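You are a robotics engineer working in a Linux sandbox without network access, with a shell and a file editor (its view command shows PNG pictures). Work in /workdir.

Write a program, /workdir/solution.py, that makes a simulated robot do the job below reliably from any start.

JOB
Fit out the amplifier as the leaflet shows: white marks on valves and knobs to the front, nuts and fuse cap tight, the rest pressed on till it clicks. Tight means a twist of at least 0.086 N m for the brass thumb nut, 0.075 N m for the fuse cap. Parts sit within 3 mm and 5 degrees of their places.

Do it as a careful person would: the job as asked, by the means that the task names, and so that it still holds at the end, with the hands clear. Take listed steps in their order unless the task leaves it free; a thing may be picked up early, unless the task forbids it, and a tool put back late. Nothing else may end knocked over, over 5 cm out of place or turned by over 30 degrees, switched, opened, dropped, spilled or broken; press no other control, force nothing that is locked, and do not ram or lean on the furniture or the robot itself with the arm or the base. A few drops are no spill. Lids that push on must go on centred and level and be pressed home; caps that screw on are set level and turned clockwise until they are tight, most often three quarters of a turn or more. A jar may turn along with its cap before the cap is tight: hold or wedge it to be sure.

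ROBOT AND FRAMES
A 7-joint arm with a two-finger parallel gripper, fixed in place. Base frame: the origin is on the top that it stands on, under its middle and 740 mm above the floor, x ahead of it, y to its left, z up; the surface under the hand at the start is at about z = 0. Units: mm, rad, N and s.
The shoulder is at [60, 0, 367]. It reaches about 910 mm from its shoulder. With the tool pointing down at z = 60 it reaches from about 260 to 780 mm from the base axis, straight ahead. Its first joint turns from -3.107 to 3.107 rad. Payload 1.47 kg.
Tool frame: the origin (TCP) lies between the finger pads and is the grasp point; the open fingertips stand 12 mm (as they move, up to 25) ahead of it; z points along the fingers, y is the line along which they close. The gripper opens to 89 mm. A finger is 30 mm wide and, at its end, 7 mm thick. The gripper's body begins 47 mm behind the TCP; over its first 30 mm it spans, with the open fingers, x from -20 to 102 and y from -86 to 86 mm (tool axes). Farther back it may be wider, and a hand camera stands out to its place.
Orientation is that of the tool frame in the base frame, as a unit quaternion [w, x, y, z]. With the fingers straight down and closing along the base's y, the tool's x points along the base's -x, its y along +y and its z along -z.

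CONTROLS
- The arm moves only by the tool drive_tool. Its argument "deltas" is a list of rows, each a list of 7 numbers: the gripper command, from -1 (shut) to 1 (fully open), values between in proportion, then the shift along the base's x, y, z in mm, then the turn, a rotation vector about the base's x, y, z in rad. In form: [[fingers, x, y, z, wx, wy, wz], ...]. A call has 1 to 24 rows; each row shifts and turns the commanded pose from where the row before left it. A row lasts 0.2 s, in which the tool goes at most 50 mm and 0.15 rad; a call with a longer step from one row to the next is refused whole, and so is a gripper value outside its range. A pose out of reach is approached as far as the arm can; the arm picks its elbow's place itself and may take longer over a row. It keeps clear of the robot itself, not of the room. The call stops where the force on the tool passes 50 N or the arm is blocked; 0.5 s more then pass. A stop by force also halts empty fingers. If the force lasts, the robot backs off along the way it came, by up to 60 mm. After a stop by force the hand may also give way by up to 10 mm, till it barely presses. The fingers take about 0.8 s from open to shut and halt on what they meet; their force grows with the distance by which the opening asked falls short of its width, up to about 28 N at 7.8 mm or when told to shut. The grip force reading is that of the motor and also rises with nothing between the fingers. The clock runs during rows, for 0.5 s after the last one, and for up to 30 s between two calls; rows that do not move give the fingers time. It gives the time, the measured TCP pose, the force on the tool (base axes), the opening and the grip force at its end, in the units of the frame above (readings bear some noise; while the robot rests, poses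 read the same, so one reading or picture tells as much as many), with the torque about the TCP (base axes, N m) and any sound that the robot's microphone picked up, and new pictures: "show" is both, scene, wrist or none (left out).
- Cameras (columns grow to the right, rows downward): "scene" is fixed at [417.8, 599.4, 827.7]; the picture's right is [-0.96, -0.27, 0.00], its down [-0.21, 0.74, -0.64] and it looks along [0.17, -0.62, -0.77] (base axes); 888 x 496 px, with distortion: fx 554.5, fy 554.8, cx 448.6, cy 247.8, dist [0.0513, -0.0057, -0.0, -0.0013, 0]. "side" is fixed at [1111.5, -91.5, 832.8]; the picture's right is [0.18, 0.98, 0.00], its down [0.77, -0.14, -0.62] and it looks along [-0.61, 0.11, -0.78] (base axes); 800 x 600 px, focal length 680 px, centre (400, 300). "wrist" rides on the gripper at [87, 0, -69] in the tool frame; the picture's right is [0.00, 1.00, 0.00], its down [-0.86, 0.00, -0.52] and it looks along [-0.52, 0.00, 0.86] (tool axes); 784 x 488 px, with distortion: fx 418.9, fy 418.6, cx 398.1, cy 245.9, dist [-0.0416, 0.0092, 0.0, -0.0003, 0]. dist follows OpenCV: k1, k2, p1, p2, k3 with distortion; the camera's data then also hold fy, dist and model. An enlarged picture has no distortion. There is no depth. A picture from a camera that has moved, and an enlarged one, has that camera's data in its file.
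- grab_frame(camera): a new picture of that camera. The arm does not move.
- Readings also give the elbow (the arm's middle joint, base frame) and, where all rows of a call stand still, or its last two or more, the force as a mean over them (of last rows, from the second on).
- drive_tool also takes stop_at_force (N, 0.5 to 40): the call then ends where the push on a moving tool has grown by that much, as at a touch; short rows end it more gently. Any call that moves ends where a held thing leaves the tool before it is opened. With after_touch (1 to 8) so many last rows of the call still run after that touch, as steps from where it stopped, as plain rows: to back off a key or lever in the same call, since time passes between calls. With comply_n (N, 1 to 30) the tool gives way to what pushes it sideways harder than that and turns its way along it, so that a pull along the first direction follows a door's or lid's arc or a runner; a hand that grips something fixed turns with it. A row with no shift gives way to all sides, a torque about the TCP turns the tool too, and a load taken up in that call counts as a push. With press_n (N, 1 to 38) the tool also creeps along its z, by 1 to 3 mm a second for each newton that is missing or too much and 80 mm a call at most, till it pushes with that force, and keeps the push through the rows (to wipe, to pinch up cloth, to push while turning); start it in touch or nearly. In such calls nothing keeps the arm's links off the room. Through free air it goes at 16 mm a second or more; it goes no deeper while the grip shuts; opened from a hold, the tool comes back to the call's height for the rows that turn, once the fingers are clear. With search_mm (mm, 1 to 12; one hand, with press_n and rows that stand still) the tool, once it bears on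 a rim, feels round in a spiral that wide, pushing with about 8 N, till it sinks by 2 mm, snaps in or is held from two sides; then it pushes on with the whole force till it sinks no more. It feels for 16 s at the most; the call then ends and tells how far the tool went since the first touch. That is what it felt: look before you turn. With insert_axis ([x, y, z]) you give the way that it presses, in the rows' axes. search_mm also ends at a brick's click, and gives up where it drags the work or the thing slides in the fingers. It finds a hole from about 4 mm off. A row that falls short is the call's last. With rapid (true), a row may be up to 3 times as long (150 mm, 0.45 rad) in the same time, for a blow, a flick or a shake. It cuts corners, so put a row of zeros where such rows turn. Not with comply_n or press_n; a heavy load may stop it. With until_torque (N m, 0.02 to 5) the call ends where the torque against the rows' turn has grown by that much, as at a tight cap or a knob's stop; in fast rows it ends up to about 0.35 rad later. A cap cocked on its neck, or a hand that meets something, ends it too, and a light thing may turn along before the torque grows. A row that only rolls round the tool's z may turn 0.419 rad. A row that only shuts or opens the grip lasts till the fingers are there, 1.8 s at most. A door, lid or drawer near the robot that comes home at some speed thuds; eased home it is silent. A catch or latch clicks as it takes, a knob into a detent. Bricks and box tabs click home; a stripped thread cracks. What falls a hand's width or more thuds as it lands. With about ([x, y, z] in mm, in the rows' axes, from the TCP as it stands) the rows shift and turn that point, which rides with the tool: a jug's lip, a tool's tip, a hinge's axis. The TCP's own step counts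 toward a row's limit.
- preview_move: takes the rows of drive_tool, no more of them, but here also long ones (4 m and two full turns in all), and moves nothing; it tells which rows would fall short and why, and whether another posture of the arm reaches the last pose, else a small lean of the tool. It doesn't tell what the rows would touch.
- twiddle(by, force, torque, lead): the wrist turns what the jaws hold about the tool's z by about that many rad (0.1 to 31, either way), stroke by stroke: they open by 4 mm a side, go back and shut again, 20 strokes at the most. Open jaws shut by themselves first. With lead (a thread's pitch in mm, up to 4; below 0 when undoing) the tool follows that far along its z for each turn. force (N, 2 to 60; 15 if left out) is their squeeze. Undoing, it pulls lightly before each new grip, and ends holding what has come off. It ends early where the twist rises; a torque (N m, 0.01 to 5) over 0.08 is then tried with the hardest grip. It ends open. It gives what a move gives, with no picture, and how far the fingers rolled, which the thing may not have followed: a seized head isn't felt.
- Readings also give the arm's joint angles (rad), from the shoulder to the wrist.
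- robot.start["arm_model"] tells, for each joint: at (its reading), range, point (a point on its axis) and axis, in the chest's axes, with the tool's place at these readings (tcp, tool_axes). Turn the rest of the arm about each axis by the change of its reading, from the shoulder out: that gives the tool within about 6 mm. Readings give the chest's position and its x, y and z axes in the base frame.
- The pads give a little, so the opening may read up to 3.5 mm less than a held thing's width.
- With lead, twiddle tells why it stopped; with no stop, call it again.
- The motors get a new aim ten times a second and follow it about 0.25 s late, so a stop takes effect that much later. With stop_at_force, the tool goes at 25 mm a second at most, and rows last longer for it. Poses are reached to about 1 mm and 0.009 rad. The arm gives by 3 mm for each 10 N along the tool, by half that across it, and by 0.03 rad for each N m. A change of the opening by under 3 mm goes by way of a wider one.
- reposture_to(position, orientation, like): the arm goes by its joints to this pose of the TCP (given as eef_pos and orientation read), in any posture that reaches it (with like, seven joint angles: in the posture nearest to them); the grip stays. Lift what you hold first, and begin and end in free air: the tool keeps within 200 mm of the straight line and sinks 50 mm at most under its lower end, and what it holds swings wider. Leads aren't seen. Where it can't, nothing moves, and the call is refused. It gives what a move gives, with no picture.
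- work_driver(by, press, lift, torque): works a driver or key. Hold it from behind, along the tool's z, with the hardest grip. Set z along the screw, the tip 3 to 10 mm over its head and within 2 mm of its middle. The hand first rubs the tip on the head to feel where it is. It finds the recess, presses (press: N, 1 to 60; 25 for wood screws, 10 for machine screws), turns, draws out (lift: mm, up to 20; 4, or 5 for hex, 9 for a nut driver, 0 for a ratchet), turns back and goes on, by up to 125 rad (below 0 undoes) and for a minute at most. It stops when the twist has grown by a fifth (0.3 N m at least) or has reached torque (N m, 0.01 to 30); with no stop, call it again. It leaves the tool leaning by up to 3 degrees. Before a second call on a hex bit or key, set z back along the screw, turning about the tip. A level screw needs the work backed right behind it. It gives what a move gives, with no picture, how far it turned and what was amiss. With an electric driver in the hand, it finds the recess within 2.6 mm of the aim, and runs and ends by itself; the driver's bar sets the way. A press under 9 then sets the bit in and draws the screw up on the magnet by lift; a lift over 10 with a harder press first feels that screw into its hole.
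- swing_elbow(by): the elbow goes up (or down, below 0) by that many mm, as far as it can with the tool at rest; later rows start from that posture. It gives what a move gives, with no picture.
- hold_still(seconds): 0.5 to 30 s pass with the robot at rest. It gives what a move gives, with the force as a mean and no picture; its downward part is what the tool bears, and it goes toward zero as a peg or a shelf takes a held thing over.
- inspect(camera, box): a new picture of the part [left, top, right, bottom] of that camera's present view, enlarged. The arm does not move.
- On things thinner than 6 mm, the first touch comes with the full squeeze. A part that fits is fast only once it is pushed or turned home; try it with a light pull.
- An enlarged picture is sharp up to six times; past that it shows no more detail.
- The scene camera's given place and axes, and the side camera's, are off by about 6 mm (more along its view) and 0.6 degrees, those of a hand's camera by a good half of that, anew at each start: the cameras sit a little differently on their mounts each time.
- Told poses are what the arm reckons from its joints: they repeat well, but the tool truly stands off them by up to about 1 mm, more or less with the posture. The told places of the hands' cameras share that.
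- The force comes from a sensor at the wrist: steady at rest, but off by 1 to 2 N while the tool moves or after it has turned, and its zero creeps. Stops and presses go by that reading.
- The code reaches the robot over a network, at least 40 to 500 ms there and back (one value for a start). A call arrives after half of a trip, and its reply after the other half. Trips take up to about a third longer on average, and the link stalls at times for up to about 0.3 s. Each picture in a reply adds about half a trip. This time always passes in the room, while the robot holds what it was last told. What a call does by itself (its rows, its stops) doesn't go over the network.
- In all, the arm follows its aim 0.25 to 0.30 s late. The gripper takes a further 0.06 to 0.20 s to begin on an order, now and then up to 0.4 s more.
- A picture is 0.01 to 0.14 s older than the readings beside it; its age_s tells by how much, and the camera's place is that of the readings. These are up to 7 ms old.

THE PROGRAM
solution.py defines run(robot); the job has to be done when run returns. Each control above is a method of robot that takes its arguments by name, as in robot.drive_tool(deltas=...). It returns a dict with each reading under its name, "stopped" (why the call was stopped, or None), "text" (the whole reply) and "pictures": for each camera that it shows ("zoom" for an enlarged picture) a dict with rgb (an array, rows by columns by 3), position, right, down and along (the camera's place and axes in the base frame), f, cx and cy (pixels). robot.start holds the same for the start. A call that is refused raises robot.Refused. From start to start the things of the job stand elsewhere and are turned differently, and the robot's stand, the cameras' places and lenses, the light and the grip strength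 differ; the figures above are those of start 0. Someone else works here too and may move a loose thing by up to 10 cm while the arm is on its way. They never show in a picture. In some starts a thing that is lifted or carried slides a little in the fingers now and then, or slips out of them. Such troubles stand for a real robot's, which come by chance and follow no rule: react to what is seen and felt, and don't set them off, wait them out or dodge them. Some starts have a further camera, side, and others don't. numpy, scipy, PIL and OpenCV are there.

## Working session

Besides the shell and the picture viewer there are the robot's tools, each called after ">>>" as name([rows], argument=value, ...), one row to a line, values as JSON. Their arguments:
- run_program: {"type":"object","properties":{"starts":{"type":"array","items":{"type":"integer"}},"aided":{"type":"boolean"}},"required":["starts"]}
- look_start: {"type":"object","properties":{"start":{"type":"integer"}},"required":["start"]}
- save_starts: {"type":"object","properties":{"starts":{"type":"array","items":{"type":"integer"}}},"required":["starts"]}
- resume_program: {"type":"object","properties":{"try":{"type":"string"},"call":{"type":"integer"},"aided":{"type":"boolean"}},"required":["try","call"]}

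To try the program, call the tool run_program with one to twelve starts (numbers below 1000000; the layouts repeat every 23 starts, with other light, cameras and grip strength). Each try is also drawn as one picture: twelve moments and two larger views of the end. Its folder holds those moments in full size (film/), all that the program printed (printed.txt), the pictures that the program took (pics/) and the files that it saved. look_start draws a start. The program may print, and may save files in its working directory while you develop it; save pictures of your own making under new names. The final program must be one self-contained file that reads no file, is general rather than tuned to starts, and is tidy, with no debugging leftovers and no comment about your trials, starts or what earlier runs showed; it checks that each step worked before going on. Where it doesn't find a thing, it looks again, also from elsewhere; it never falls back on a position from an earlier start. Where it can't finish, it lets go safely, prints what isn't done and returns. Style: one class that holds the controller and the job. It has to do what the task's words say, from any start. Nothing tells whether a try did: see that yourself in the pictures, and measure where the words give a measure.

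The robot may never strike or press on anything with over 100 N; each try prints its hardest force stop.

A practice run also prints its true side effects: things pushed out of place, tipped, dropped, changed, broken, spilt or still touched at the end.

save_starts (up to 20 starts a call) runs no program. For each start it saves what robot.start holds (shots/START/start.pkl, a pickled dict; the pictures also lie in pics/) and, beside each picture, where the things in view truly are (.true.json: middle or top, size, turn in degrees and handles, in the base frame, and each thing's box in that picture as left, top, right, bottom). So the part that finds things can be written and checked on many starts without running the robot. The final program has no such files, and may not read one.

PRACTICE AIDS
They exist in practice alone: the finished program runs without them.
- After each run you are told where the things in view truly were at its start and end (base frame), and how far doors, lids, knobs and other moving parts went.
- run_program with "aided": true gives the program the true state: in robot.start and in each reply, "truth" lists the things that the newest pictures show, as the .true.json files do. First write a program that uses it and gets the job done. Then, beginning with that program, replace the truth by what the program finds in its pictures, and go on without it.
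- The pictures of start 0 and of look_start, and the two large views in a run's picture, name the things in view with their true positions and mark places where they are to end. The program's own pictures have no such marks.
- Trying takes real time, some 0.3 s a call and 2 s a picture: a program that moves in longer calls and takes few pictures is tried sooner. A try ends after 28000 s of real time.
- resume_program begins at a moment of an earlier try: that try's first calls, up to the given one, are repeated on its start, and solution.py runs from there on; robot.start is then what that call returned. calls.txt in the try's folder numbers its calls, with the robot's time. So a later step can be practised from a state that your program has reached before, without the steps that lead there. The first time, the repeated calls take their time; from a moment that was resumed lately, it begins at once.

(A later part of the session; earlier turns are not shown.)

View /workdir/runs/036_start3009/film.png

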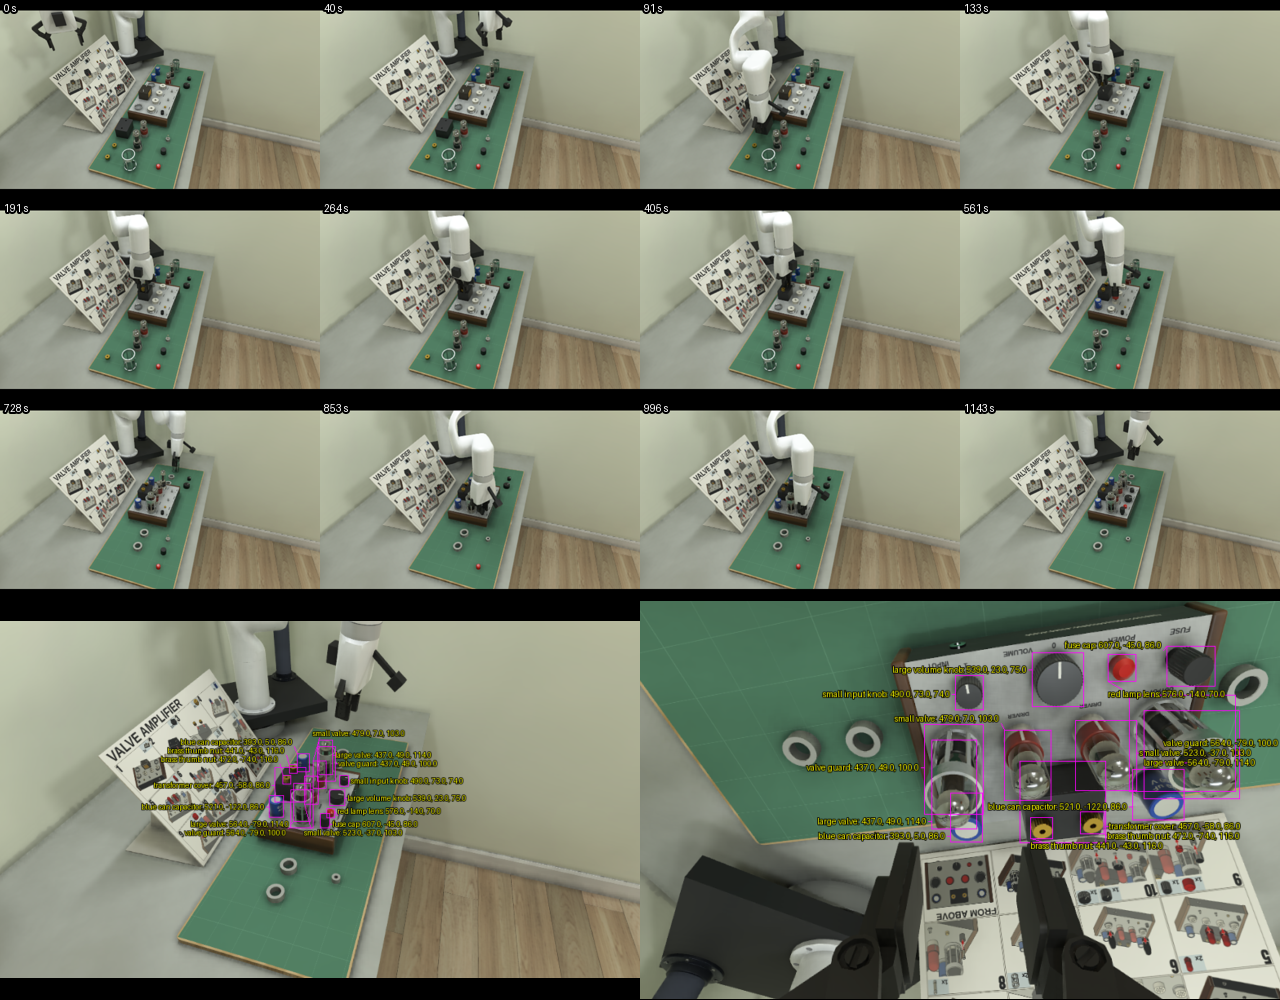

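```bash
cd /workdir && cmp solution.py src/main_v11.py && echo same && wc -l solution.py && ls && ls -d */036_start3009 2>/dev/null; find . -maxdepth 3 -name '036_start3009' 
```

```text
same
1866 solution.py
__pycache__
b2.sh
brief.sh
data.py
dev.py
exp.py
lib.py
main.py
mont.py
o0.txt
o1.txt
p1.py
p2.py
p3.py
p4.py
p5.py
p6.py
p7.py
pics
pl.py
pt.py
rig.py
runs
shots
solution.py
src
start0
t1.py
t10.py
t11.py
t12.py
t13.py
t14.py
t15.py
t16.py
t17.py
t2.py
t20.py
t21.py
t22.py
t23.py
t24.py
t25.py
t26.py
t27.py
t28.py
t29.py
t3.py
t30.py
t31.py
t32.py
t33.py
t34.py
t35.py
t36.py
t37.py
t38.py
t39.py
t4.py
t40.py
t41.py
t42.py
t43.py
t44.py
t45.py
t46.py
t47.py
t48.py
t49.py
t5.py
t50.py
t51.py
t52.py
t53.py
t54.py
t55.py
t56.py
t57.py
t58.py
t59.py
t6.py
t60.py
t61.py
t62.py
t63.py
t64.py
t7.py
t8.py
t9.py
tw.py
view
vis.py
wall.py
runs/036_start3009
./runs/036_start3009
```

```bash
cd /workdir && ls runs/036_start3009 && cat runs/036_start3009/printed.txt | tail -30 && sed -n '625,850p' runs/036_start3009/calls.txt | cut -c1-150 | awk 'NR%1==0' | head -240
```

```text
calls.txt
film
film.png
pics
printed.txt
solution.py
Trouble: the small knob slipped out of the fingers.
625 812.1 s inspect
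626 813.4 s drive_tool
627 815.0 s drive_tool
628 815.1 s inspect
629 817.5 s drive_tool
630 818.7 s drive_tool
631 818.8 s inspect
632 820.3 s drive_tool
633 820.4 s inspect
634 822.0 s drive_tool
635 823.4 s drive_tool
636 823.5 s inspect
637 825.3 s drive_tool
638 826.8 s drive_tool
639 828.0 s drive_tool
640 829.3 s drive_tool
641 830.1 s drive_tool
642 830.9 s drive_tool
643 831.9 s drive_tool
644 833.1 s drive_tool
645 834.6 s drive_tool
646 835.9 s drive_tool
647 836.7 s drive_tool
648 837.5 s drive_tool
649 838.4 s drive_tool
650 839.2 s drive_tool
651 840.1 s drive_tool
652 841.0 s drive_tool
653 842.0 s drive_tool
654 843.2 s drive_tool
655 844.2 s drive_tool
656 845.5 s drive_tool
657 846.4 s drive_tool
658 847.2 s drive_tool
659 848.0 s drive_tool
660 848.8 s drive_tool
661 849.6 s drive_tool
662 850.5 s drive_tool
663 851.5 s drive_tool
664 852.7 s drive_tool
665 853.7 s drive_tool
666 854.9 s drive_tool
667 855.8 s drive_tool
668 856.6 s drive_tool
669 857.4 s drive_tool
670 858.2 s drive_tool
671 859.0 s drive_tool
672 860.0 s drive_tool
673 861.3 s drive_tool
674 862.4 s drive_tool
675 863.7 s drive_tool
676 864.5 s drive_tool
677 865.7 s drive_tool
678 866.9 s drive_tool
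679 868.0 s drive_tool
680 869.2 s drive_tool
681 870.0 s drive_tool
682 870.8 s drive_tool
683 871.6 s drive_tool
684 872.7 s drive_tool
685 874.0 s drive_tool
686 875.2 s drive_tool
687 876.5 s drive_tool
688 877.3 s drive_tool
689 878.3 s drive_tool
690 880.3 s drive_tool
691 882.1 s drive_tool
692 883.3 s drive_tool
693 884.1 s drive_tool
694 884.9 s drive_tool
695 885.8 s drive_tool
696 886.6 s drive_tool
697 887.4 s drive_tool
698 888.2 s drive_tool
699 889.2 s drive_tool
700 890.4 s drive_tool
701 891.6 s drive_tool
702 892.9 s drive_tool
703 893.7 s drive_tool
704 894.5 s drive_tool
705 895.4 s drive_tool
706 896.2 s drive_tool
707 897.2 s drive_tool
708 898.0 s drive_tool
709 899.0 s drive_tool
710 899.8 s drive_tool
711 900.6 s drive_tool
712 901.4 s drive_tool
713 902.2 s drive_tool
714 903.1 s drive_tool
715 903.9 s drive_tool
716 904.7 s drive_tool
717 905.5 s drive_tool
718 906.3 s drive_tool
719 907.1 s drive_tool
720 908.0 s drive_tool
721 909.5 s drive_tool
722 910.5 s drive_tool
723 911.3 s drive_tool
724 912.2 s drive_tool
725 913.0 s drive_tool
726 913.8 s drive_tool
727 914.6 s drive_tool
728 915.4 s drive_tool
729 916.2 s drive_tool
730 917.1 s drive_tool
731 917.9 s drive_tool
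732 918.9 s drive_tool
733 920.1 s drive_tool
734 921.3 s drive_tool
735 922.2 s drive_tool
736 923.2 s drive_tool
737 924.4 s drive_tool
738 925.2 s drive_tool
739 926.0 s drive_tool
740 926.9 s drive_tool
741 927.7 s drive_tool
742 928.9 s drive_tool
743 929.7 s drive_tool
744 930.5 s drive_tool
745 931.4 s drive_tool
746 932.2 s drive_tool
747 933.0 s drive_tool
748 933.8 s drive_tool
749 934.6 s drive_tool
750 935.4 s drive_tool
751 936.2 s drive_tool
752 937.1 s drive_tool
753 937.9 s drive_tool
754 938.7 s drive_tool
755 939.5 s drive_tool
756 941.0 s drive_tool
757 942.0 s drive_tool
758 942.8 s drive_tool
759 943.6 s drive_tool
760 944.5 s drive_tool
761 945.3 s drive_tool
762 946.1 s drive_tool
763 946.9 s drive_tool
764 947.8 s drive_tool
765 948.6 s drive_tool
766 949.4 s drive_tool
767 950.2 s drive_tool
768 951.2 s drive_tool
769 952.6 s drive_tool
770 953.5 s drive_tool
771 954.5 s drive_tool
772 955.7 s drive_tool
773 956.5 s drive_tool
774 957.3 s drive_tool
775 958.5 s drive_tool
776 959.4 s drive_tool
777 960.2 s drive_tool
778 961.0 s drive_tool
779 962.6 s drive_tool
780 963.4 s drive_tool
781 964.2 s drive_tool
782 965.0 s drive_tool
783 965.9 s drive_tool
784 966.7 s drive_tool
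785 968.3 s drive_tool
786 969.1 s drive_tool
787 969.9 s drive_tool
788 970.7 s drive_tool
789 972.7 s drive_tool
790 974.0 s drive_tool
791 974.8 s drive_tool
792 975.6 s drive_tool
793 976.4 s drive_tool
794 977.2 s drive_tool
795 978.0 s drive_tool
796 978.9 s drive_tool
797 979.7 s drive_tool
798 980.5 s drive_tool
799 981.3 s drive_tool
800 982.1 s drive_tool
801 983.1 s drive_tool
802 984.4 s drive_tool
803 985.2 s drive_tool
804 986.2 s drive_tool
805 987.5 s drive_tool
806 988.3 s drive_tool
807 989.5 s drive_tool
808 990.4 s drive_tool
809 991.2 s drive_tool
810 992.0 s drive_tool
811 992.9 s drive_tool
812 993.7 s drive_tool
813 994.5 s drive_tool
814 995.3 s drive_tool
815 996.1 s drive_tool
816 997.0 s drive_tool
817 997.8 s drive_tool
818 998.6 s drive_tool
819 999.4 s drive_tool
820 1000.2 s drive_tool
821 1001.2 s drive_tool
822 1002.5 s drive_tool
823 1003.3 s drive_tool
824 1004.1 s drive_tool
825 1004.9 s drive_tool
826 1005.7 s drive_tool
827 1006.5 s drive_tool
828 1008.1 s drive_tool
829 1009.5 s drive_tool
830 1009.6 s inspect
831 1011.1 s drive_tool
832 1014.9 s drive_tool
833 1015.8 s drive_tool
834 1015.8 s inspect
835 1016.7 s drive_tool
836 1018.6 s drive_tool
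837 1018.7 s inspect
838 1020.0 s drive_tool
839 1021.6 s drive_tool
840 1021.7 s inspect
841 1024.6 s drive_tool
842 1025.8 s drive_tool
843 1026.0 s inspect
844 1027.5 s drive_tool
845 1027.6 s inspect
846 1028.5 s drive_tool
847 1029.3 s drive_tool
848 1031.6 s drive_tool
849 1032.8 s drive_tool
850 1034.3 s drive_tool
```

```bash
cd /workdir && grep -n "def \|^class " solution.py | sed -n '1,200p'
```

```text
61:def shape_of(rims=(), under=(), walls=(), holes=(), lines=(), **more):
70:def kind_of(name, seats, radius, height, width, span, tips, entry, rest=0.0, half=(0, 0), cup=None,
83:def valve(colour, dome, glass):
93:def ribs(radius, low, high):
99:def knurled(radius, top, bore):
107:def box_edges(length, width, height):
167:def table(*columns):
172:def wrap(angle):
176:def unit(vectors):
180:def level(angles):
185:def spin(angle):
189:def downward(yaw, lean=0.0):
194:def heading(turn):
200:def bearing(point):
204:def wrist_angle(point, turn):
208:def wrist_place(point, turn):
215:def spare_reach(point, turn):
219:def elbow_room(point, turn):
227:def reachable(point, turn):
234:def within_reach(point, turn):
244:def fingertip(opening):
250:def hand_points(opening):
268:def project(view, points):
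273:def on_plane(view, pixels, height):
279:def sample(image, pixels):
285:def outline(shape, eye, origin, turn):
291:    def add_arc(centre, radius, first, last):
297:    def add_line(start, end):
324:def edge_offsets(view, points, directions, reach):
344:def fit_pose(shape, views, origin, turn, spread, axes=np.eye(3), reaches=(1.6, 1.0, 0.6, 0.4),
374:def socket_matches(view, centre, yaw, half, pitch, turns=(0.0,)):
376:    def patch(half):
392:def is_green(rgb):
397:def footprint(kind):
402:def joined(shape, other):
407:def standing(kind):
412:def digest(view, point, density=1.5):
436:def edge_match(shape, digested, origin, turn, shifts=np.zeros((1, 3))):
445:def tint_match(kind, digested, origin, turn, shifts=np.zeros((1, 3))):
454:def likeness(kind, shape, digests, origin, turn, shifts=np.zeros((1, 3))):
461:def is_bare(kind, digests, origin, turn):
466:def has_red_base(digests, origin, turn):
472:def settle(kind, view, origin, turn):
482:def spot_parts(kind, views, digests, tiles, frame):
513:def find_mark(kind, view, origin, turn):
530:def hull_points(kind):
537:def attitudes(kind, tilt):
546:def fit_fallen(kind, views, spots):
568:def middle_of(part):
572:def silhouette(view, parts, margin):
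582:def new_patches(kind, before, view, height, known):
603:def supposing(part, origin, turn):
611:def bulk(part):
621:def sides_of(kind, turn):
631:def holds(kind, width, tilt):
647:def ways_to_lift(kind, origin, turn):
677:class Fitter:
680:    def __init__(self, robot):
698:    def pose(self):
702:    def note(self, reading):
709:    def drive(self, steps, **options):
726:    def grip(self, opening):
731:    def path(start, goal, stride):
742:    def follow(self, poses, **options):
753:    def move(self, point, turn=None, stride=30.0, **options):
757:    def rise(self, height, stride=30.0):
760:    def safe_heights(self, poses):
776:    def travel(self, point, turn):
797:    def unwind(self):
804:    def lift_elbow(self, play):
811:    def clear_off(self, height):
817:    def align(self, point, turn, lever=np.zeros(3)):
827:    def reposture(self, point, turn):
840:    def view_of(self, picture):
850:    def remount(view, error):
856:    def read_mount(self):
864:    def vantage(self, target, yaw, lean, distance):
869:    def look(self, points):
881:    def on_chassis(self, *points):
884:    def front(self):
887:    def likely_spots(self):
902:    def spot_sockets(self, view, spot):
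920:    def find_chassis(self):
933:    def sight_sockets(self, view):
942:    def adjust(self, sightings):
944:        def misses(values):
956:    def calibrate(self):
975:    def viewpoints(self, target, distance):
987:    def circle_round(self, target):
989:        def hidden(pose):
1007:    def side_of(self, point):
1010:    def overlook(self, side, first):
1024:    def scan(self, side, first):
1037:    def count(kind, parts):
1040:    def lacks(self, kind):
1044:    def accept(self, found):
1056:    def note_cup(self, part):
1062:    def survey(self, sides, wanted):
1076:    def look_at(self, kind, origin, turn, margin=8, upto=np.inf):
1081:    def sight(self, part):
1096:    def floor(self, points, without=None):
1102:    def resting_places(self, kind, point):
1109:    def behind(self, view, patch, height):
1115:    def identify(self, kind, point):
1129:    def examine(self, part):
1139:    def forget(self, part):
1142:    def search_seat(self, kind):
1153:    def search(self, kind):
1179:    def obstacles(self, without=None):
1190:    def gaps(points, obstacles):
1198:    def clearance(self, pose, opening, obstacles):
1203:    def hindrance(self, pose, opening, obstacles, least=3.0):
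1214:    def grasp_pose(kind, origin, yaw, lean, width):
1222:    def in_hand(pose, origin, turn):
1227:    def bringing(offset, tilt, origin, turn):
1232:    def best_seating(self, kind, offset, tilt, width, seat, obstacles, least=3.0):
1243:    def best_grasp(self, part, seat):
1279:    def free_spots(self, obstacles):
1291:    def empty_cups(self, kind, obstacles):
1298:    def best_setting(self, part, way, obstacles):
1326:    def best_move(self, part):
1347:    def best_push(self, part):
1372:    def frees(self, part, seat, other, way):
1382:    def descend(self, pose, part):
1387:    def shift(self, part, way):
1417:    def push(self, part, pose, stroke):
1427:    def find_again(self, part):
1432:    def make_room(self, part, seat):
1434:        def distance(other):
1448:    def approach(self, kind, seat):
1472:    def close_on(self, part, origin, turn, width):
1485:    def take(self, kind, seat):
1497:    def measure_hold(self, knocked=False):
1515:        def refine(origin, turn, across, along, swing):
1541:    def foot(self):
1546:    def hover(self, seat, turn):
1558:    def gap(self, seat):
1562:    def lower(self, seat, turn, force):
1567:    def insert(self, seat, turn, mouth):
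1587:    def relax(self):
1594:    def clicked(self, since):
1599:    def press_home(self, seat, since):
1610:    def mark_error(self, kind, seat, turn):
1619:    def press_on(self, seat, turn, since):
1644:    def release(self):
1650:    def stroke_range(self, kind, seat, obstacles):
1664:    def yaw(self):
1668:    def roll(self, angle, step=0.4, **options):
1675:    def tighten(self, thread, width, last):
1690:    def test_thread(self, thread, width, last):
1699:    def take_upright(self, part, seat):
1710:    def screw_on(self, seat):
1738:    def seat_match(self, kind, seat, turn):
1745:    def seems_seated(self, kind, seat, turn):
1749:    def check_seat(self, kind, seat, turn):
1757:    def seating(self, seat):
1766:    def fit(self, kind, seat):
1786:    def set_down(self):
1796:    def put_back(self):
1810:    def recover(self, kind):
1824:    def carry_out(self, kind, seat):
1835:    def withdraw(self):
1849:    def run(self):
1865:def run(robot):
```

```bash
cd /workdir && sed -n '677,760p;1560,1866p' solution.py; grep -n -i "fuse\|thread" solution.py | head -30
```

```text
class Fitter:
    """The robot's controller and the job."""

    def __init__(self, robot):
        self.robot = robot
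        self.reading = robot.start
        self.aim = self.pose()
        self.opening = FULL_OPENING
        self.sounds = []
        self.camera_error = np.zeros(6)
        self.mount = None
        self.origin, self.frame = None, None
        self.loose, self.fitted, self.cups = [], [], []
        self.first_views = []
        self.missed = np.zeros(3)
        self.held = None
        self.touched = False
        self.astray = []

    # Moving

    def pose(self):
        w, x, y, z = self.reading["orientation"]
        return np.array(self.reading["eef_pos"], float), Rot.from_quat([x, y, z, w])

    def note(self, reading):
        """Keeps the latest readings and all that has been heard."""
        self.reading = reading
        for line in reading["text"].splitlines():
            if line.startswith("heard"):
                self.sounds.append(line)

    def drive(self, steps, **options):
        """Runs steps of a shift and a turn each; False if they were stopped."""
        grip = float(np.clip(2 * self.opening / FULL_OPENING - 1, -1, 1))
        rows = [[grip, *map(float, step)] for step in steps]
        for first in range(0, len(rows), 24):
            self.note(self.robot.drive_tool(deltas=rows[first:first + 24], show="none", **options))
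            if self.reading["stopped"]:
                break
        if self.held and "left the tool" in self.reading["text"]:
            self.note(self.robot.drive_tool(deltas=[[grip, *STILL]] * 4, show="none"))
            self.reading["stopped"] = True
        if self.held and self.reading["opening"] < 2:
            self.astray.append(self.held.kind)
            self.held, self.aim = None, self.pose()
            raise RuntimeError(f"the {self.astray[-1].name} slipped out of the fingers")
        return not self.reading["stopped"]

    def grip(self, opening):
        self.opening = opening
        self.drive([STILL])

    @staticmethod
    def path(start, goal, stride):
        """Poses from start to goal that turn the wrist the way that it can go."""
        yaw = (wrap(bearing(goal[0]) - bearing(start[0]))
               + wrist_angle(*goal) - wrist_angle(*start))
        rest = (spin(-yaw) * goal[1] * start[1].inv()).as_rotvec()
        count = int(np.ceil(max(np.linalg.norm(goal[0] - start[0]) / stride,
                                (abs(yaw) + np.linalg.norm(rest)) / 0.145, 1)))
        return [(start[0] + share * (goal[0] - start[0]),
                 spin(share * yaw) * Rot.from_rotvec(share * rest) * start[1])
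                for share in np.linspace(0, 1, count + 1)]

    def follow(self, poses, **options):
        """Goes from the present aim through these poses; False if the tool did not get there."""
        steps = [[*(b[0] - a[0]), *(b[1] * a[1].inv()).as_rotvec()]
                 for a, b in zip([self.aim] + poses, poses)]
        free = self.drive(steps, **options)
        self.aim, goal = self.pose(), poses[-1]
        if not free or np.linalg.norm(self.aim[0] - goal[0]) > 3:
            return False
        self.aim = (self.aim[0] + goal[0]) / 2, Rot.concatenate([self.aim[1], goal[1]]).mean()
        return True

    def move(self, point, turn=None, stride=30.0, **options):
        goal = np.array(point, float), self.aim[1] if turn is None else turn
        return self.follow(self.path(self.aim, goal, stride)[1:], **options)

    def rise(self, height, stride=30.0):
        return self.move(self.aim[0] + height * UP, stride=stride)

    def safe_heights(self, poses):
        return self.foot()[2] - seat[2]

    def lower(self, seat, turn, force):
        """Lowers the held part onto its seat until it meets this force."""
        pose = self.bringing(self.held.offset, self.held.tilt, seat - (3 + 0.3 * force) * UP, turn)
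        self.move(*pose, 1.5, stop_at_force=force)

    def insert(self, seat, turn, mouth):
        """Brings the held part's foot into a seat whose mouth is this high."""
        part = self.held
        inside = mouth - (2 if part.kind.thread else 4)
        pose = self.bringing(part.offset, part.tilt, seat + (mouth + 3) * UP, turn)
        if self.gap(seat) > mouth + 8:
            self.align(np.r_[pose[0][:2], self.aim[0][2]], pose[1], part.offset)
            self.move(*pose, 5, stop_at_force=4)
        if mouth + 1 < self.gap(seat) < mouth + 8:
            self.align(*pose, part.offset)
            self.lower(seat, turn, 4)
        if self.gap(seat) > inside:
            self.measure_hold(knocked=True)
            self.lower(seat, turn, 9)
        if inside < self.gap(seat) < mouth + 4:
            self.drive([STILL] * 2, press_n=10, search_mm=4, insert_axis=[0, 0, -1])
            self.relax()
        if self.gap(seat) > inside or np.linalg.norm((self.foot() - seat)[:2]) > 5.5:
            raise RuntimeError(f"the {part.kind.name} does not go into its seat")

    def relax(self):
        """Gives way to whatever pushes the hand sideways."""
        force, moment = (np.hypot(*self.reading[name][:2]) for name in ("force", "moment"))
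        if force > 2.5 or moment > 0.25:
            self.drive([STILL] * 2, comply_n=1)
        self.aim = self.pose()

    def clicked(self, since):
        """Whether a catch has taken since then, and has not let go again."""
        sounds = re.findall("snap|pop", " ".join(self.sounds[since:]))
        return sounds[-1:] == ["snap"]

    def press_home(self, seat, since):
        """Pushes the held part down until it clicks or, if it has no catch, rests on its seat."""
        kind = self.held.kind
        for force in (8, 16, 24):
            if self.clicked(since) if kind.catch else self.gap(seat) < 1.5:
                return
            depth = max(self.gap(seat), 0) + 3 + 0.3 * force
            self.move(self.aim[0] - depth * UP, stride=1.5, stop_at_force=force)
        if self.gap(seat) > (3 if kind.catch else 1.5) and not self.clicked(since):
            raise RuntimeError(f"the {kind.name} does not go home")

    def mark_error(self, kind, seat, turn):
        """By how much the mark of the part under the hand is off the front."""
        if kind.cup:
            self.move(*self.grasp_pose(kind, seat + kind.lift * UP, self.front(), 0, kind.width))
        view = self.look_at(kind, seat, turn, 4, upto=45)
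        origin, turn, _ = fit_pose(kind, [view], seat, turn, [0.7, 0.7, 0.3, 0, 0, 0])
        angle, plain = find_mark(kind, view, origin, turn)
        return angle if plain > PLAIN_MARK else 0.0

    def press_on(self, seat, turn, since):
        """Presses the held part home and lets go, again while it is not fast or its mark is off.

        A part that is not fast is taken higher up, in case the fingertips have met the plate.
        """
        part, kind = self.held, self.held.kind
        for _ in range(5):
            self.press_home(seat, since)
            self.release()
            point, facing = self.pose()
            self.rise(kind.lift, 8)
            error = self.mark_error(kind, seat, turn) if kind.mark else 0.0
            fast = self.clicked(since) or not kind.catch
            if fast and abs(error) < MARK_PLAY:
                return
            self.move(point + kind.lift * UP, facing)
            self.move(point + (0 if fast else 2) * UP, facing, 5, stop_at_force=4)
            self.close_on(part, seat, turn * spin(error), part.width)
            if abs(error) >= MARK_PLAY:
                since = len(self.sounds)
                self.rise(5, 1)
                self.measure_hold()
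                self.align(*self.bringing(part.offset, part.tilt, self.foot(), turn), part.offset)
        raise RuntimeError(f"the {kind.name} does not stay as it should")

    def release(self):
        """Lets go of the held part without dragging it."""
        part, self.held = self.held, None
        self.relax()
        self.grip(min(FULL_OPENING, part.width + 8))

    def stroke_range(self, kind, seat, obstacles):
        """The widest span of yaws through which the hand can turn a part on its seat."""
        spans = [[]]
        for yaw in bearing(seat) + np.arange(-2.6, 2.61, 0.05):
            pose = self.grasp_pose(kind, seat, yaw, 0, kind.width)
            if self.clearance(pose, kind.width + 6, obstacles) > 4:
                spans[-1].append(yaw)
            else:
                spans.append([])
        span = max(spans, key=len)
        if len(span) < 8:
            raise RuntimeError(f"there is no room to turn the {kind.name}")
        return span[0], span[-1]

    def yaw(self):
        point, turn = self.pose()
        return bearing(point) + wrist_angle(point, turn)

    def roll(self, angle, step=0.4, **options):
        """Turns the upright tool about its own axis; False if that was stopped."""
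        count = int(np.ceil(abs(angle) / step + 1e-9))
        free = self.drive([[0, 0, 0, 0, 0, angle / count]] * count, **options)
        self.aim = self.pose()
        return free

    def tighten(self, thread, width, last):
        """Turns on in small steps with the hardest grip; returns the highest twist.

        The sensor's zero shifts as the wrist turns, so it is read with open fingers at both ends.
        """
        twists = [self.reading["moment"][2]]
        self.grip(0)
        while (len(twists) < 14 and self.yaw() > last
               and np.mean(twists[-2:]) < twists[0] + thread.aim + 0.01):
            self.roll(-0.045)
            twists.append(self.reading["moment"][2])
        self.grip(width + 7)
        twists -= np.linspace(twists[0], self.reading["moment"][2], len(twists))
        return np.convolve(twists, [0.5, 0.5]).max()

    def test_thread(self, thread, width, last):
        """Turns on over a whole rib of the knurl, and further while it bears; True once tight."""
        twists = []
        while self.yaw() > last + 0.15 and (len(twists) < 2 or max(twists[-2:]) > 0.05):
            twists.append(self.tighten(thread, width, last))
            if twists[-1] >= thread.aim or sum(twist > 1.25 * thread.tight for twist in twists) > 1:
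                return True
        return False

    def take_upright(self, part, seat):
        """Takes a part that sits on its thread, with the hand upright and set for a stroke."""
        kind, origin = part.kind, np.r_[seat[:2], part.origin[2]]
        first = self.stroke_range(kind, seat, self.obstacles(part))[1]
        pose = self.grasp_pose(kind, origin, first, 0, kind.width)
        self.opening = kind.width + 10
        self.travel(pose[0] + kind.lift * UP, pose[1])
        self.descend(pose, part)
        self.align(*pose)
        self.close_on(part, origin, self.frame, kind.width - 1)

    def screw_on(self, seat):
        """Turns the held part down its thread, stroke by stroke, until it is tight."""
        part, kind, thread = self.held, self.held.kind, self.held.kind.thread
        last, first = self.stroke_range(kind, seat, self.obstacles())
        if self.pose()[1].apply(UP)[2] > -0.9994 or not last + 0.1 < self.yaw() < first + 0.3:
            part.origin = self.foot()
            self.release()
            self.rise(kind.lift, 8)
            self.take_upright(part, seat)
        width, lead = part.width, thread.pitch / (2 * np.pi)
        left = self.gap(seat) - lead * (self.yaw() - last)
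        self.roll(last - self.yaw(), 0.25, press_n=3, until_torque=0.2)
        self.held = None
        for stroke in range(int((left + 5) / lead / (first - last))):
            self.grip(width + 7)
            self.roll(first - self.yaw())
            pose = self.grasp_pose(kind, seat + max(0, left) * UP, first, 0, kind.width)
            self.move(*pose)
            self.align(*pose)
            if left < 0.7 and self.test_thread(thread, width, last):
                return
            self.grip(width - 3)
            if abs(self.reading["opening"] - width) > 2:
                raise RuntimeError(f"the {kind.name} is not on its thread")
            self.roll(last - self.yaw(), until_torque=0.2, **({} if stroke else {"press_n": 3}))
            left -= lead * (first - self.yaw())
        raise RuntimeError(f"the {kind.name} does not get tight")

    def seat_match(self, kind, seat, turn):
        """How well the picture shows a part over its seat, and how high over it."""
        heights = np.arange(-3, 16)
        digested = digest(self.look_at(kind, seat, turn), seat, 3 if kind is FUSE else 1.5)
        scores = edge_match(kind, digested, seat, turn, np.outer(heights, UP))
        return scores.max(), heights[scores.argmax()]

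    def seems_seated(self, kind, seat, turn):
        score, height = self.seat_match(kind, seat, turn)
        return score > 0.35 and height <= 3

    def check_seat(self, kind, seat, turn):
        """Counts the part as fitted if it is seen at its place, from here or from elsewhere."""
        self.fitted.append(Record(kind=kind, origin=seat, turn=self.frame))
        if not (self.seems_seated(kind, seat, turn)
                or any(self.seems_seated(kind, seat, turn) for _ in self.circle_round(seat))):
            self.fitted.pop()
            raise RuntimeError(f"the {kind.name} does not sit at its place")

    def seating(self, seat):
        """The turn with which the held part is best set on its seat."""
        part = self.held
        cost, turn = self.best_seating(part.kind, part.offset, part.tilt, part.width, seat,
                                       self.obstacles(), 1.0)
        if cost > RULED_OUT:
            raise RuntimeError(f"there is no room to set the {part.kind.name} down")
        return turn

    def fit(self, kind, seat):
        """Takes a part, brings it onto its seat, makes it fast and checks it."""
        mouth, turn, since = kind.entry - kind.rest, self.frame, len(self.sounds)
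        begun = [part for part in self.loose if part.kind is kind and kind.thread and part.stands
                 and np.linalg.norm(part.origin - seat) < mouth - 1]
        if begun:
            self.take_upright(begun[0], seat)
        else:
            self.take(kind, seat)
            turn, since = self.seating(seat), len(self.sounds)
            self.hover(seat, turn)
            self.seating(seat)
            self.insert(seat, turn, mouth)
        if kind.thread:
            self.screw_on(seat)
            self.rise(kind.lift, 8)
        else:
            self.press_on(seat, turn, since)
        self.check_seat(kind, seat, turn)

    def set_down(self):
        """Sets the held part down at the place that it is to have among the loose parts."""
        part, cup = self.held, self.held.kind.cup
        self.hover(part.origin, part.turn)
        if cup and part.stands:
            self.insert(part.origin, part.turn, cup.height)
        self.lower(part.origin, part.turn, 3)
        self.release()
        self.loose.append(part)

    def put_back(self):
        """Sets the held part down where it was taken from or, once away, at a free place."""
        part = self.held
        if np.linalg.norm((self.foot() - part.origin)[:2]) > 8:
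            self.move(self.aim[0] + 25 * UP, stride=5, stop_at_force=20)
            self.measure_hold(knocked=True)
            x, _, z = part.tilt.apply(UP)
            way = Record(offset=part.offset, tilt=part.tilt, opening=part.width + 8, drop=2,
                         lying=False, last_lean=np.arctan2(x, -z))
            cost, origin, turn = self.best_setting(part, way, self.obstacles())
            if cost < RULED_OUT and part.stands:
                part.origin, part.turn = origin, turn
        self.set_down()

    def recover(self, kind):
        """Frees the hand and looks again."""
        self.aim = self.pose()
        if self.held:
            self.put_back()
            return
        if self.lacks(kind):
            self.astray.append(kind)
        self.grip(min(FULL_OPENING, max(self.opening, self.reading["opening"] + 8)))
        self.clear_off(0)
        self.survey((self.side_of(self.aim[0]),), [kind])
        if not self.count(kind, self.loose):
            raise LookupError(f"the {kind.name} is nowhere to be found")

    def carry_out(self, kind, seat):
        """Fits one part, with a new start after each trouble."""
        for attempt in range(7):
            try:
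                if attempt:
                    self.recover(kind)
                return self.fit(kind, seat)
            except (RuntimeError, self.robot.Refused) as trouble:
                print(f"Trouble: {trouble}.")
        raise RuntimeError(f"the {kind.name} could not be fitted")

    def withdraw(self):
        """Sets down whatever is still held, and takes the hand clear."""
        self.aim = self.pose()
        with suppress(RuntimeError, self.robot.Refused):
            if self.held:
                self.put_back()
        with suppress(RuntimeError):
            if self.held:
                self.move(self.aim[0] - 250 * UP, stride=5, stop_at_force=3)
        self.held = None
        self.grip(min(FULL_OPENING, self.reading["opening"] + 8))
        if self.frame is not None:
            self.clear_off(280)

    def run(self):
        steps = [(kind, [x, y, kind.rest]) for kind in LEAFLET for x, y in kind.seats]
        try:
            self.read_mount()
            self.find_chassis()
            self.calibrate()
            self.overlook(0, 0)
            self.survey((1, -1), LEAFLET)
            for kind, place in steps:
                self.carry_out(kind, self.on_chassis(place))
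        except Exception as trouble:
            print(f"Stopped: {trouble}.")
            print("Not done:", ", ".join(kind.name for kind, _ in steps[len(self.fitted):]))
        self.withdraw()


def run(robot):
    Fitter(robot).run()
51:    (-96, -54, 0, 0, 8, 18),                                             # fuse holder
71:            mark=None, thread=None, catch=True, **more):
80:                    mark=mark, thread=thread, catch=catch, **more)
125:              thread=Record(pitch=0.8, tight=0.086, aim=0.135),
146:FUSE = kind_of("fuse", [(-96, -54)], 3, 32, 6, (0, 32), 22, 18, catch=False,
153:FUSE_CAP = kind_of("fuse cap", [(-96, -54)], 11, 24, 22, (1, 23), 7, 18, rest=12,
154:                   **knurled(10, 24, 8), thread=Record(pitch=1.5, tight=0.075, aim=0.16))
163:LEAFLET = (COVER, NUT, CAPACITOR, SMALL_VALVE, LARGE_VALVE, GUARD, FUSE, FUSE_CAP, LENS,
504:        if kind in (LARGE_KNOB, SMALL_KNOB, FUSE_CAP):
507:            if (plain > PLAIN_MARK) != (kind is not FUSE_CAP):
509:            turn = turn * spin(angle * (kind is not FUSE_CAP))
835:        except self.robot.Refused:
1235:        liked = self.stroke_range(kind, seat, obstacles)[1] if kind.thread else self.front()
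1239:            cost = (100 if kind.thread else 1) * abs(wrap(heading(pose[1]) - liked))
1262:            cost += (300 if kind.thread else 90) * abs(lean)
1398:        if part.kind is FUSE and not part.stands:
1507:        shape = joined(kind, kind.fallen) if kind is FUSE else kind
1509:        digested = digest(view, origin, 3 if kind is FUSE else 1.5)
1570:        inside = mouth - (2 if part.kind.thread else 4)
1675:    def tighten(self, thread, width, last):
1683:               and np.mean(twists[-2:]) < twists[0] + thread.aim + 0.01):
1690:    def test_thread(self, thread, width, last):
1694:            twists.append(self.tighten(thread, width, last))
1695:            if twists[-1] >= thread.aim or sum(twist > 1.25 * thread.tight for twist in twists) > 1:
1700:        """Takes a part that sits on its thread, with the hand upright and set for a stroke."""
1711:        """Turns the held part down its thread, stroke by stroke, until it is tight."""
1712:        part, kind, thread = self.held, self.held.kind, self.held.kind.thread
1719:        width, lead = part.width, thread.pitch / (2 * np.pi)
1729:            if left < 0.7 and self.test_thread(thread, width, last):
1733:                raise RuntimeError(f"the {kind.name} is not on its thread")
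```

```bash
cd /workdir && cat > solution.py <<'EOF'
import numpy as np


def run(robot):
    def show(tag, r):
        print(tag, np.round(r["eef_pos"], 1), "open", r["opening"], "grip", r["grasp_force"],
              "F", r["force"], "M", r["moment"], "j7", r["joint angles"][-1] if "joint angles" in r else "")
    def go(grip, step):
        return robot.drive_tool(deltas=[[grip, *step]], show="none")
    r = robot.start
    show("start", r)
    wide = float(np.clip(2 * r["opening"] / 88.8 - 1, -1, 1))
    r = go(wide, [0] * 6)
    show("still", r)
    zero = r["moment"][2]
    r = go(-1, [0] * 6)
    show("shut", r)
    twists = [r["moment"][2] - zero]
    for k in range(16):
        r = go(-1, [0, 0, 0, 0, 0, -0.02])
        twists.append(r["moment"][2] - zero)
        show(f"roll {k}", r)
        if np.mean(twists[-2:]) > 0.11:
            break
    r = go(wide, [0] * 6)
    show("open", r)
    print("twists", np.round(twists, 3), "zero after", round(r["moment"][2] - zero, 3))
    r = robot.drive_tool(deltas=[[wide, 0, 0, 10, 0, 0, 0]] * 10, show="both")
    show("up", r)
EOF
```

```text
(no output)
```

>>> resume_program(try="036_start3009", call=828)

```text
start 3009: the program ran to its end; ended at 1016 s after 6 calls; force stops 0; side effects: none; picture: runs/037_start3009/film.png
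truly, at the start (base frame, mm): transformer cover middle [583.0, -215.0, 36.0], turned 138.0 degrees; long fuse middle [711.0, -74.0, 28.0], turned 135.0 degrees; brass thumb nut middle [640.0, -279.0, 19.0], turned 135.0 degrees; blue can capacitor middle [297.0, 64.0, 36.0], turned 135.0 degrees; small valve middle [636.0, -148.0, 53.0], turned 170.0 degrees; large valve middle [687.0, -199.0, 64.0], turned 114.0 degrees; valve guard middle [750.0, -254.0, 50.0], turned 135.0 degrees; brass thumb nut middle [679.0, -318.0, 19.0], turned 135.0 degrees; blue can capacitor middle [244.0, 117.0, 36.0], turned 135.0 degrees; small valve middle [368.0, 120.0, 53.0], turned 85.0 degrees; large valve middle [317.0, 171.0, 64.0], turned 165.0 degrees; valve guard middle [262.0, 233.0, 50.0], turned 135.0 degrees; fuse cap middle [757.0, -120.0, 24.0], turned 135.0 degrees; red lamp lens middle [803.0, -166.0, 20.0], turned 135.0 degrees; large volume knob middle [435.0, 202.0, 22.0], turned 175.0 degrees; small input knob middle [382.0, 255.0, 21.0], turned 110.0 degrees
truly, at the end (base frame, mm): transformer cover middle [457.0, -58.0, 86.0], turned 135.0 degrees; long fuse middle [607.0, -45.0, 78.0], turned 141.0 degrees; brass thumb nut middle [472.0, -74.0, 116.0], turned -137.0 degrees; blue can capacitor middle [520.0, -122.0, 86.0], turned 125.0 degrees; small valve middle [523.0, -37.0, 103.0], turned 135.0 degrees; large valve middle [564.0, -79.0, 114.0], turned 135.0 degrees; valve guard middle [564.0, -79.0, 100.0], turned -115.0 degrees; brass thumb nut middle [441.0, -43.0, 116.0], turned -151.0 degrees; blue can capacitor middle [393.0, 5.0, 86.0], turned 5.0 degrees; small valve middle [479.0, 7.0, 103.0], turned 135.0 degrees; large valve middle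 [437.0, 49.0, 114.0], turned 138.0 degrees; valve guard middle [437.0, 49.0, 100.0], turned -175.0 degrees; fuse cap middle [607.0, -45.0, 86.0], turned 129.0 degrees; red lamp lens middle [803.0, -166.0, 20.0], turned 135.0 degrees; large volume knob middle [435.0, 202.0, 22.0], turned 175.0 degrees; small input knob middle [382.0, 255.0, 21.0], turned 110.0 degrees
start [606.9 -45.  104.2] open 28.7 grip 0.0 F [0.1, 0.0, 0.1] M [0.0, 0.02, -0.02] j7 -0.442
still [606.9 -45.  104.2] open 28.7 grip 0.0 F [0.1, 0.1, 0.1] M [-0.03, 0.03, -0.02] j7 -0.442
shut [607.  -45.1 105.4] open 21.5 grip 23.7 F [0.1, 0.1, 0.6] M [-0.02, 0.01, -0.03] j7 -0.442
roll 0 [607.  -45.1 105.4] open 21.5 grip 23.9 F [-0.7, -0.3, 2.5] M [0.0, 0.05, 0.21] j7 -0.433
roll 1 [607.1 -45.  105.4] open 21.5 grip 23.2 F [-0.6, -0.3, 2.8] M [0.01, 0.03, 0.3] j7 -0.417
open [606.4 -45.  104.6] open 28.7 grip 0.1 F [-0.2, 0.0, 0.2] M [0.0, -0.05, -0.02] j7 -0.41
twists [-0.01  0.23  0.32] zero after 0.0
up [606.1 -44.8 205. ] open 28.7 grip 0.1 F [-0.1, 0.1, -0.2] M [-0.01, -0.03, -0.01] j7 -0.407
```

```bash
cd /workdir && cp src/main_v11.py solution.py && cmp solution.py runs/036_start3009/solution.py && echo "identical to the version of the last batch" && python3 -c "import ast;ast.parse(open('solution.py').read());print('parses')" && grep -nE "open\(|pickle|truth|imread|imwrite|np\.(load|save)" solution.py; for d in runs/036_*; do echo "$d: $(tr '\n' ' ' < $d/printed.txt)"; done
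```

```text
identical to the version of the last batch
parses
runs/036_start3000: 
runs/036_start3001: 
runs/036_start3002: 
runs/036_start3003: 
runs/036_start3004: Trouble: the small knob slipped out of the fingers. 
runs/036_start3005: 
runs/036_start3006: Trouble: the large knob is no longer where it was. 
runs/036_start3007: 
runs/036_start3008: 
runs/036_start3009: Trouble: the small knob slipped out of the fingers. 
runs/036_start3010: 
runs/036_start3011: 
```

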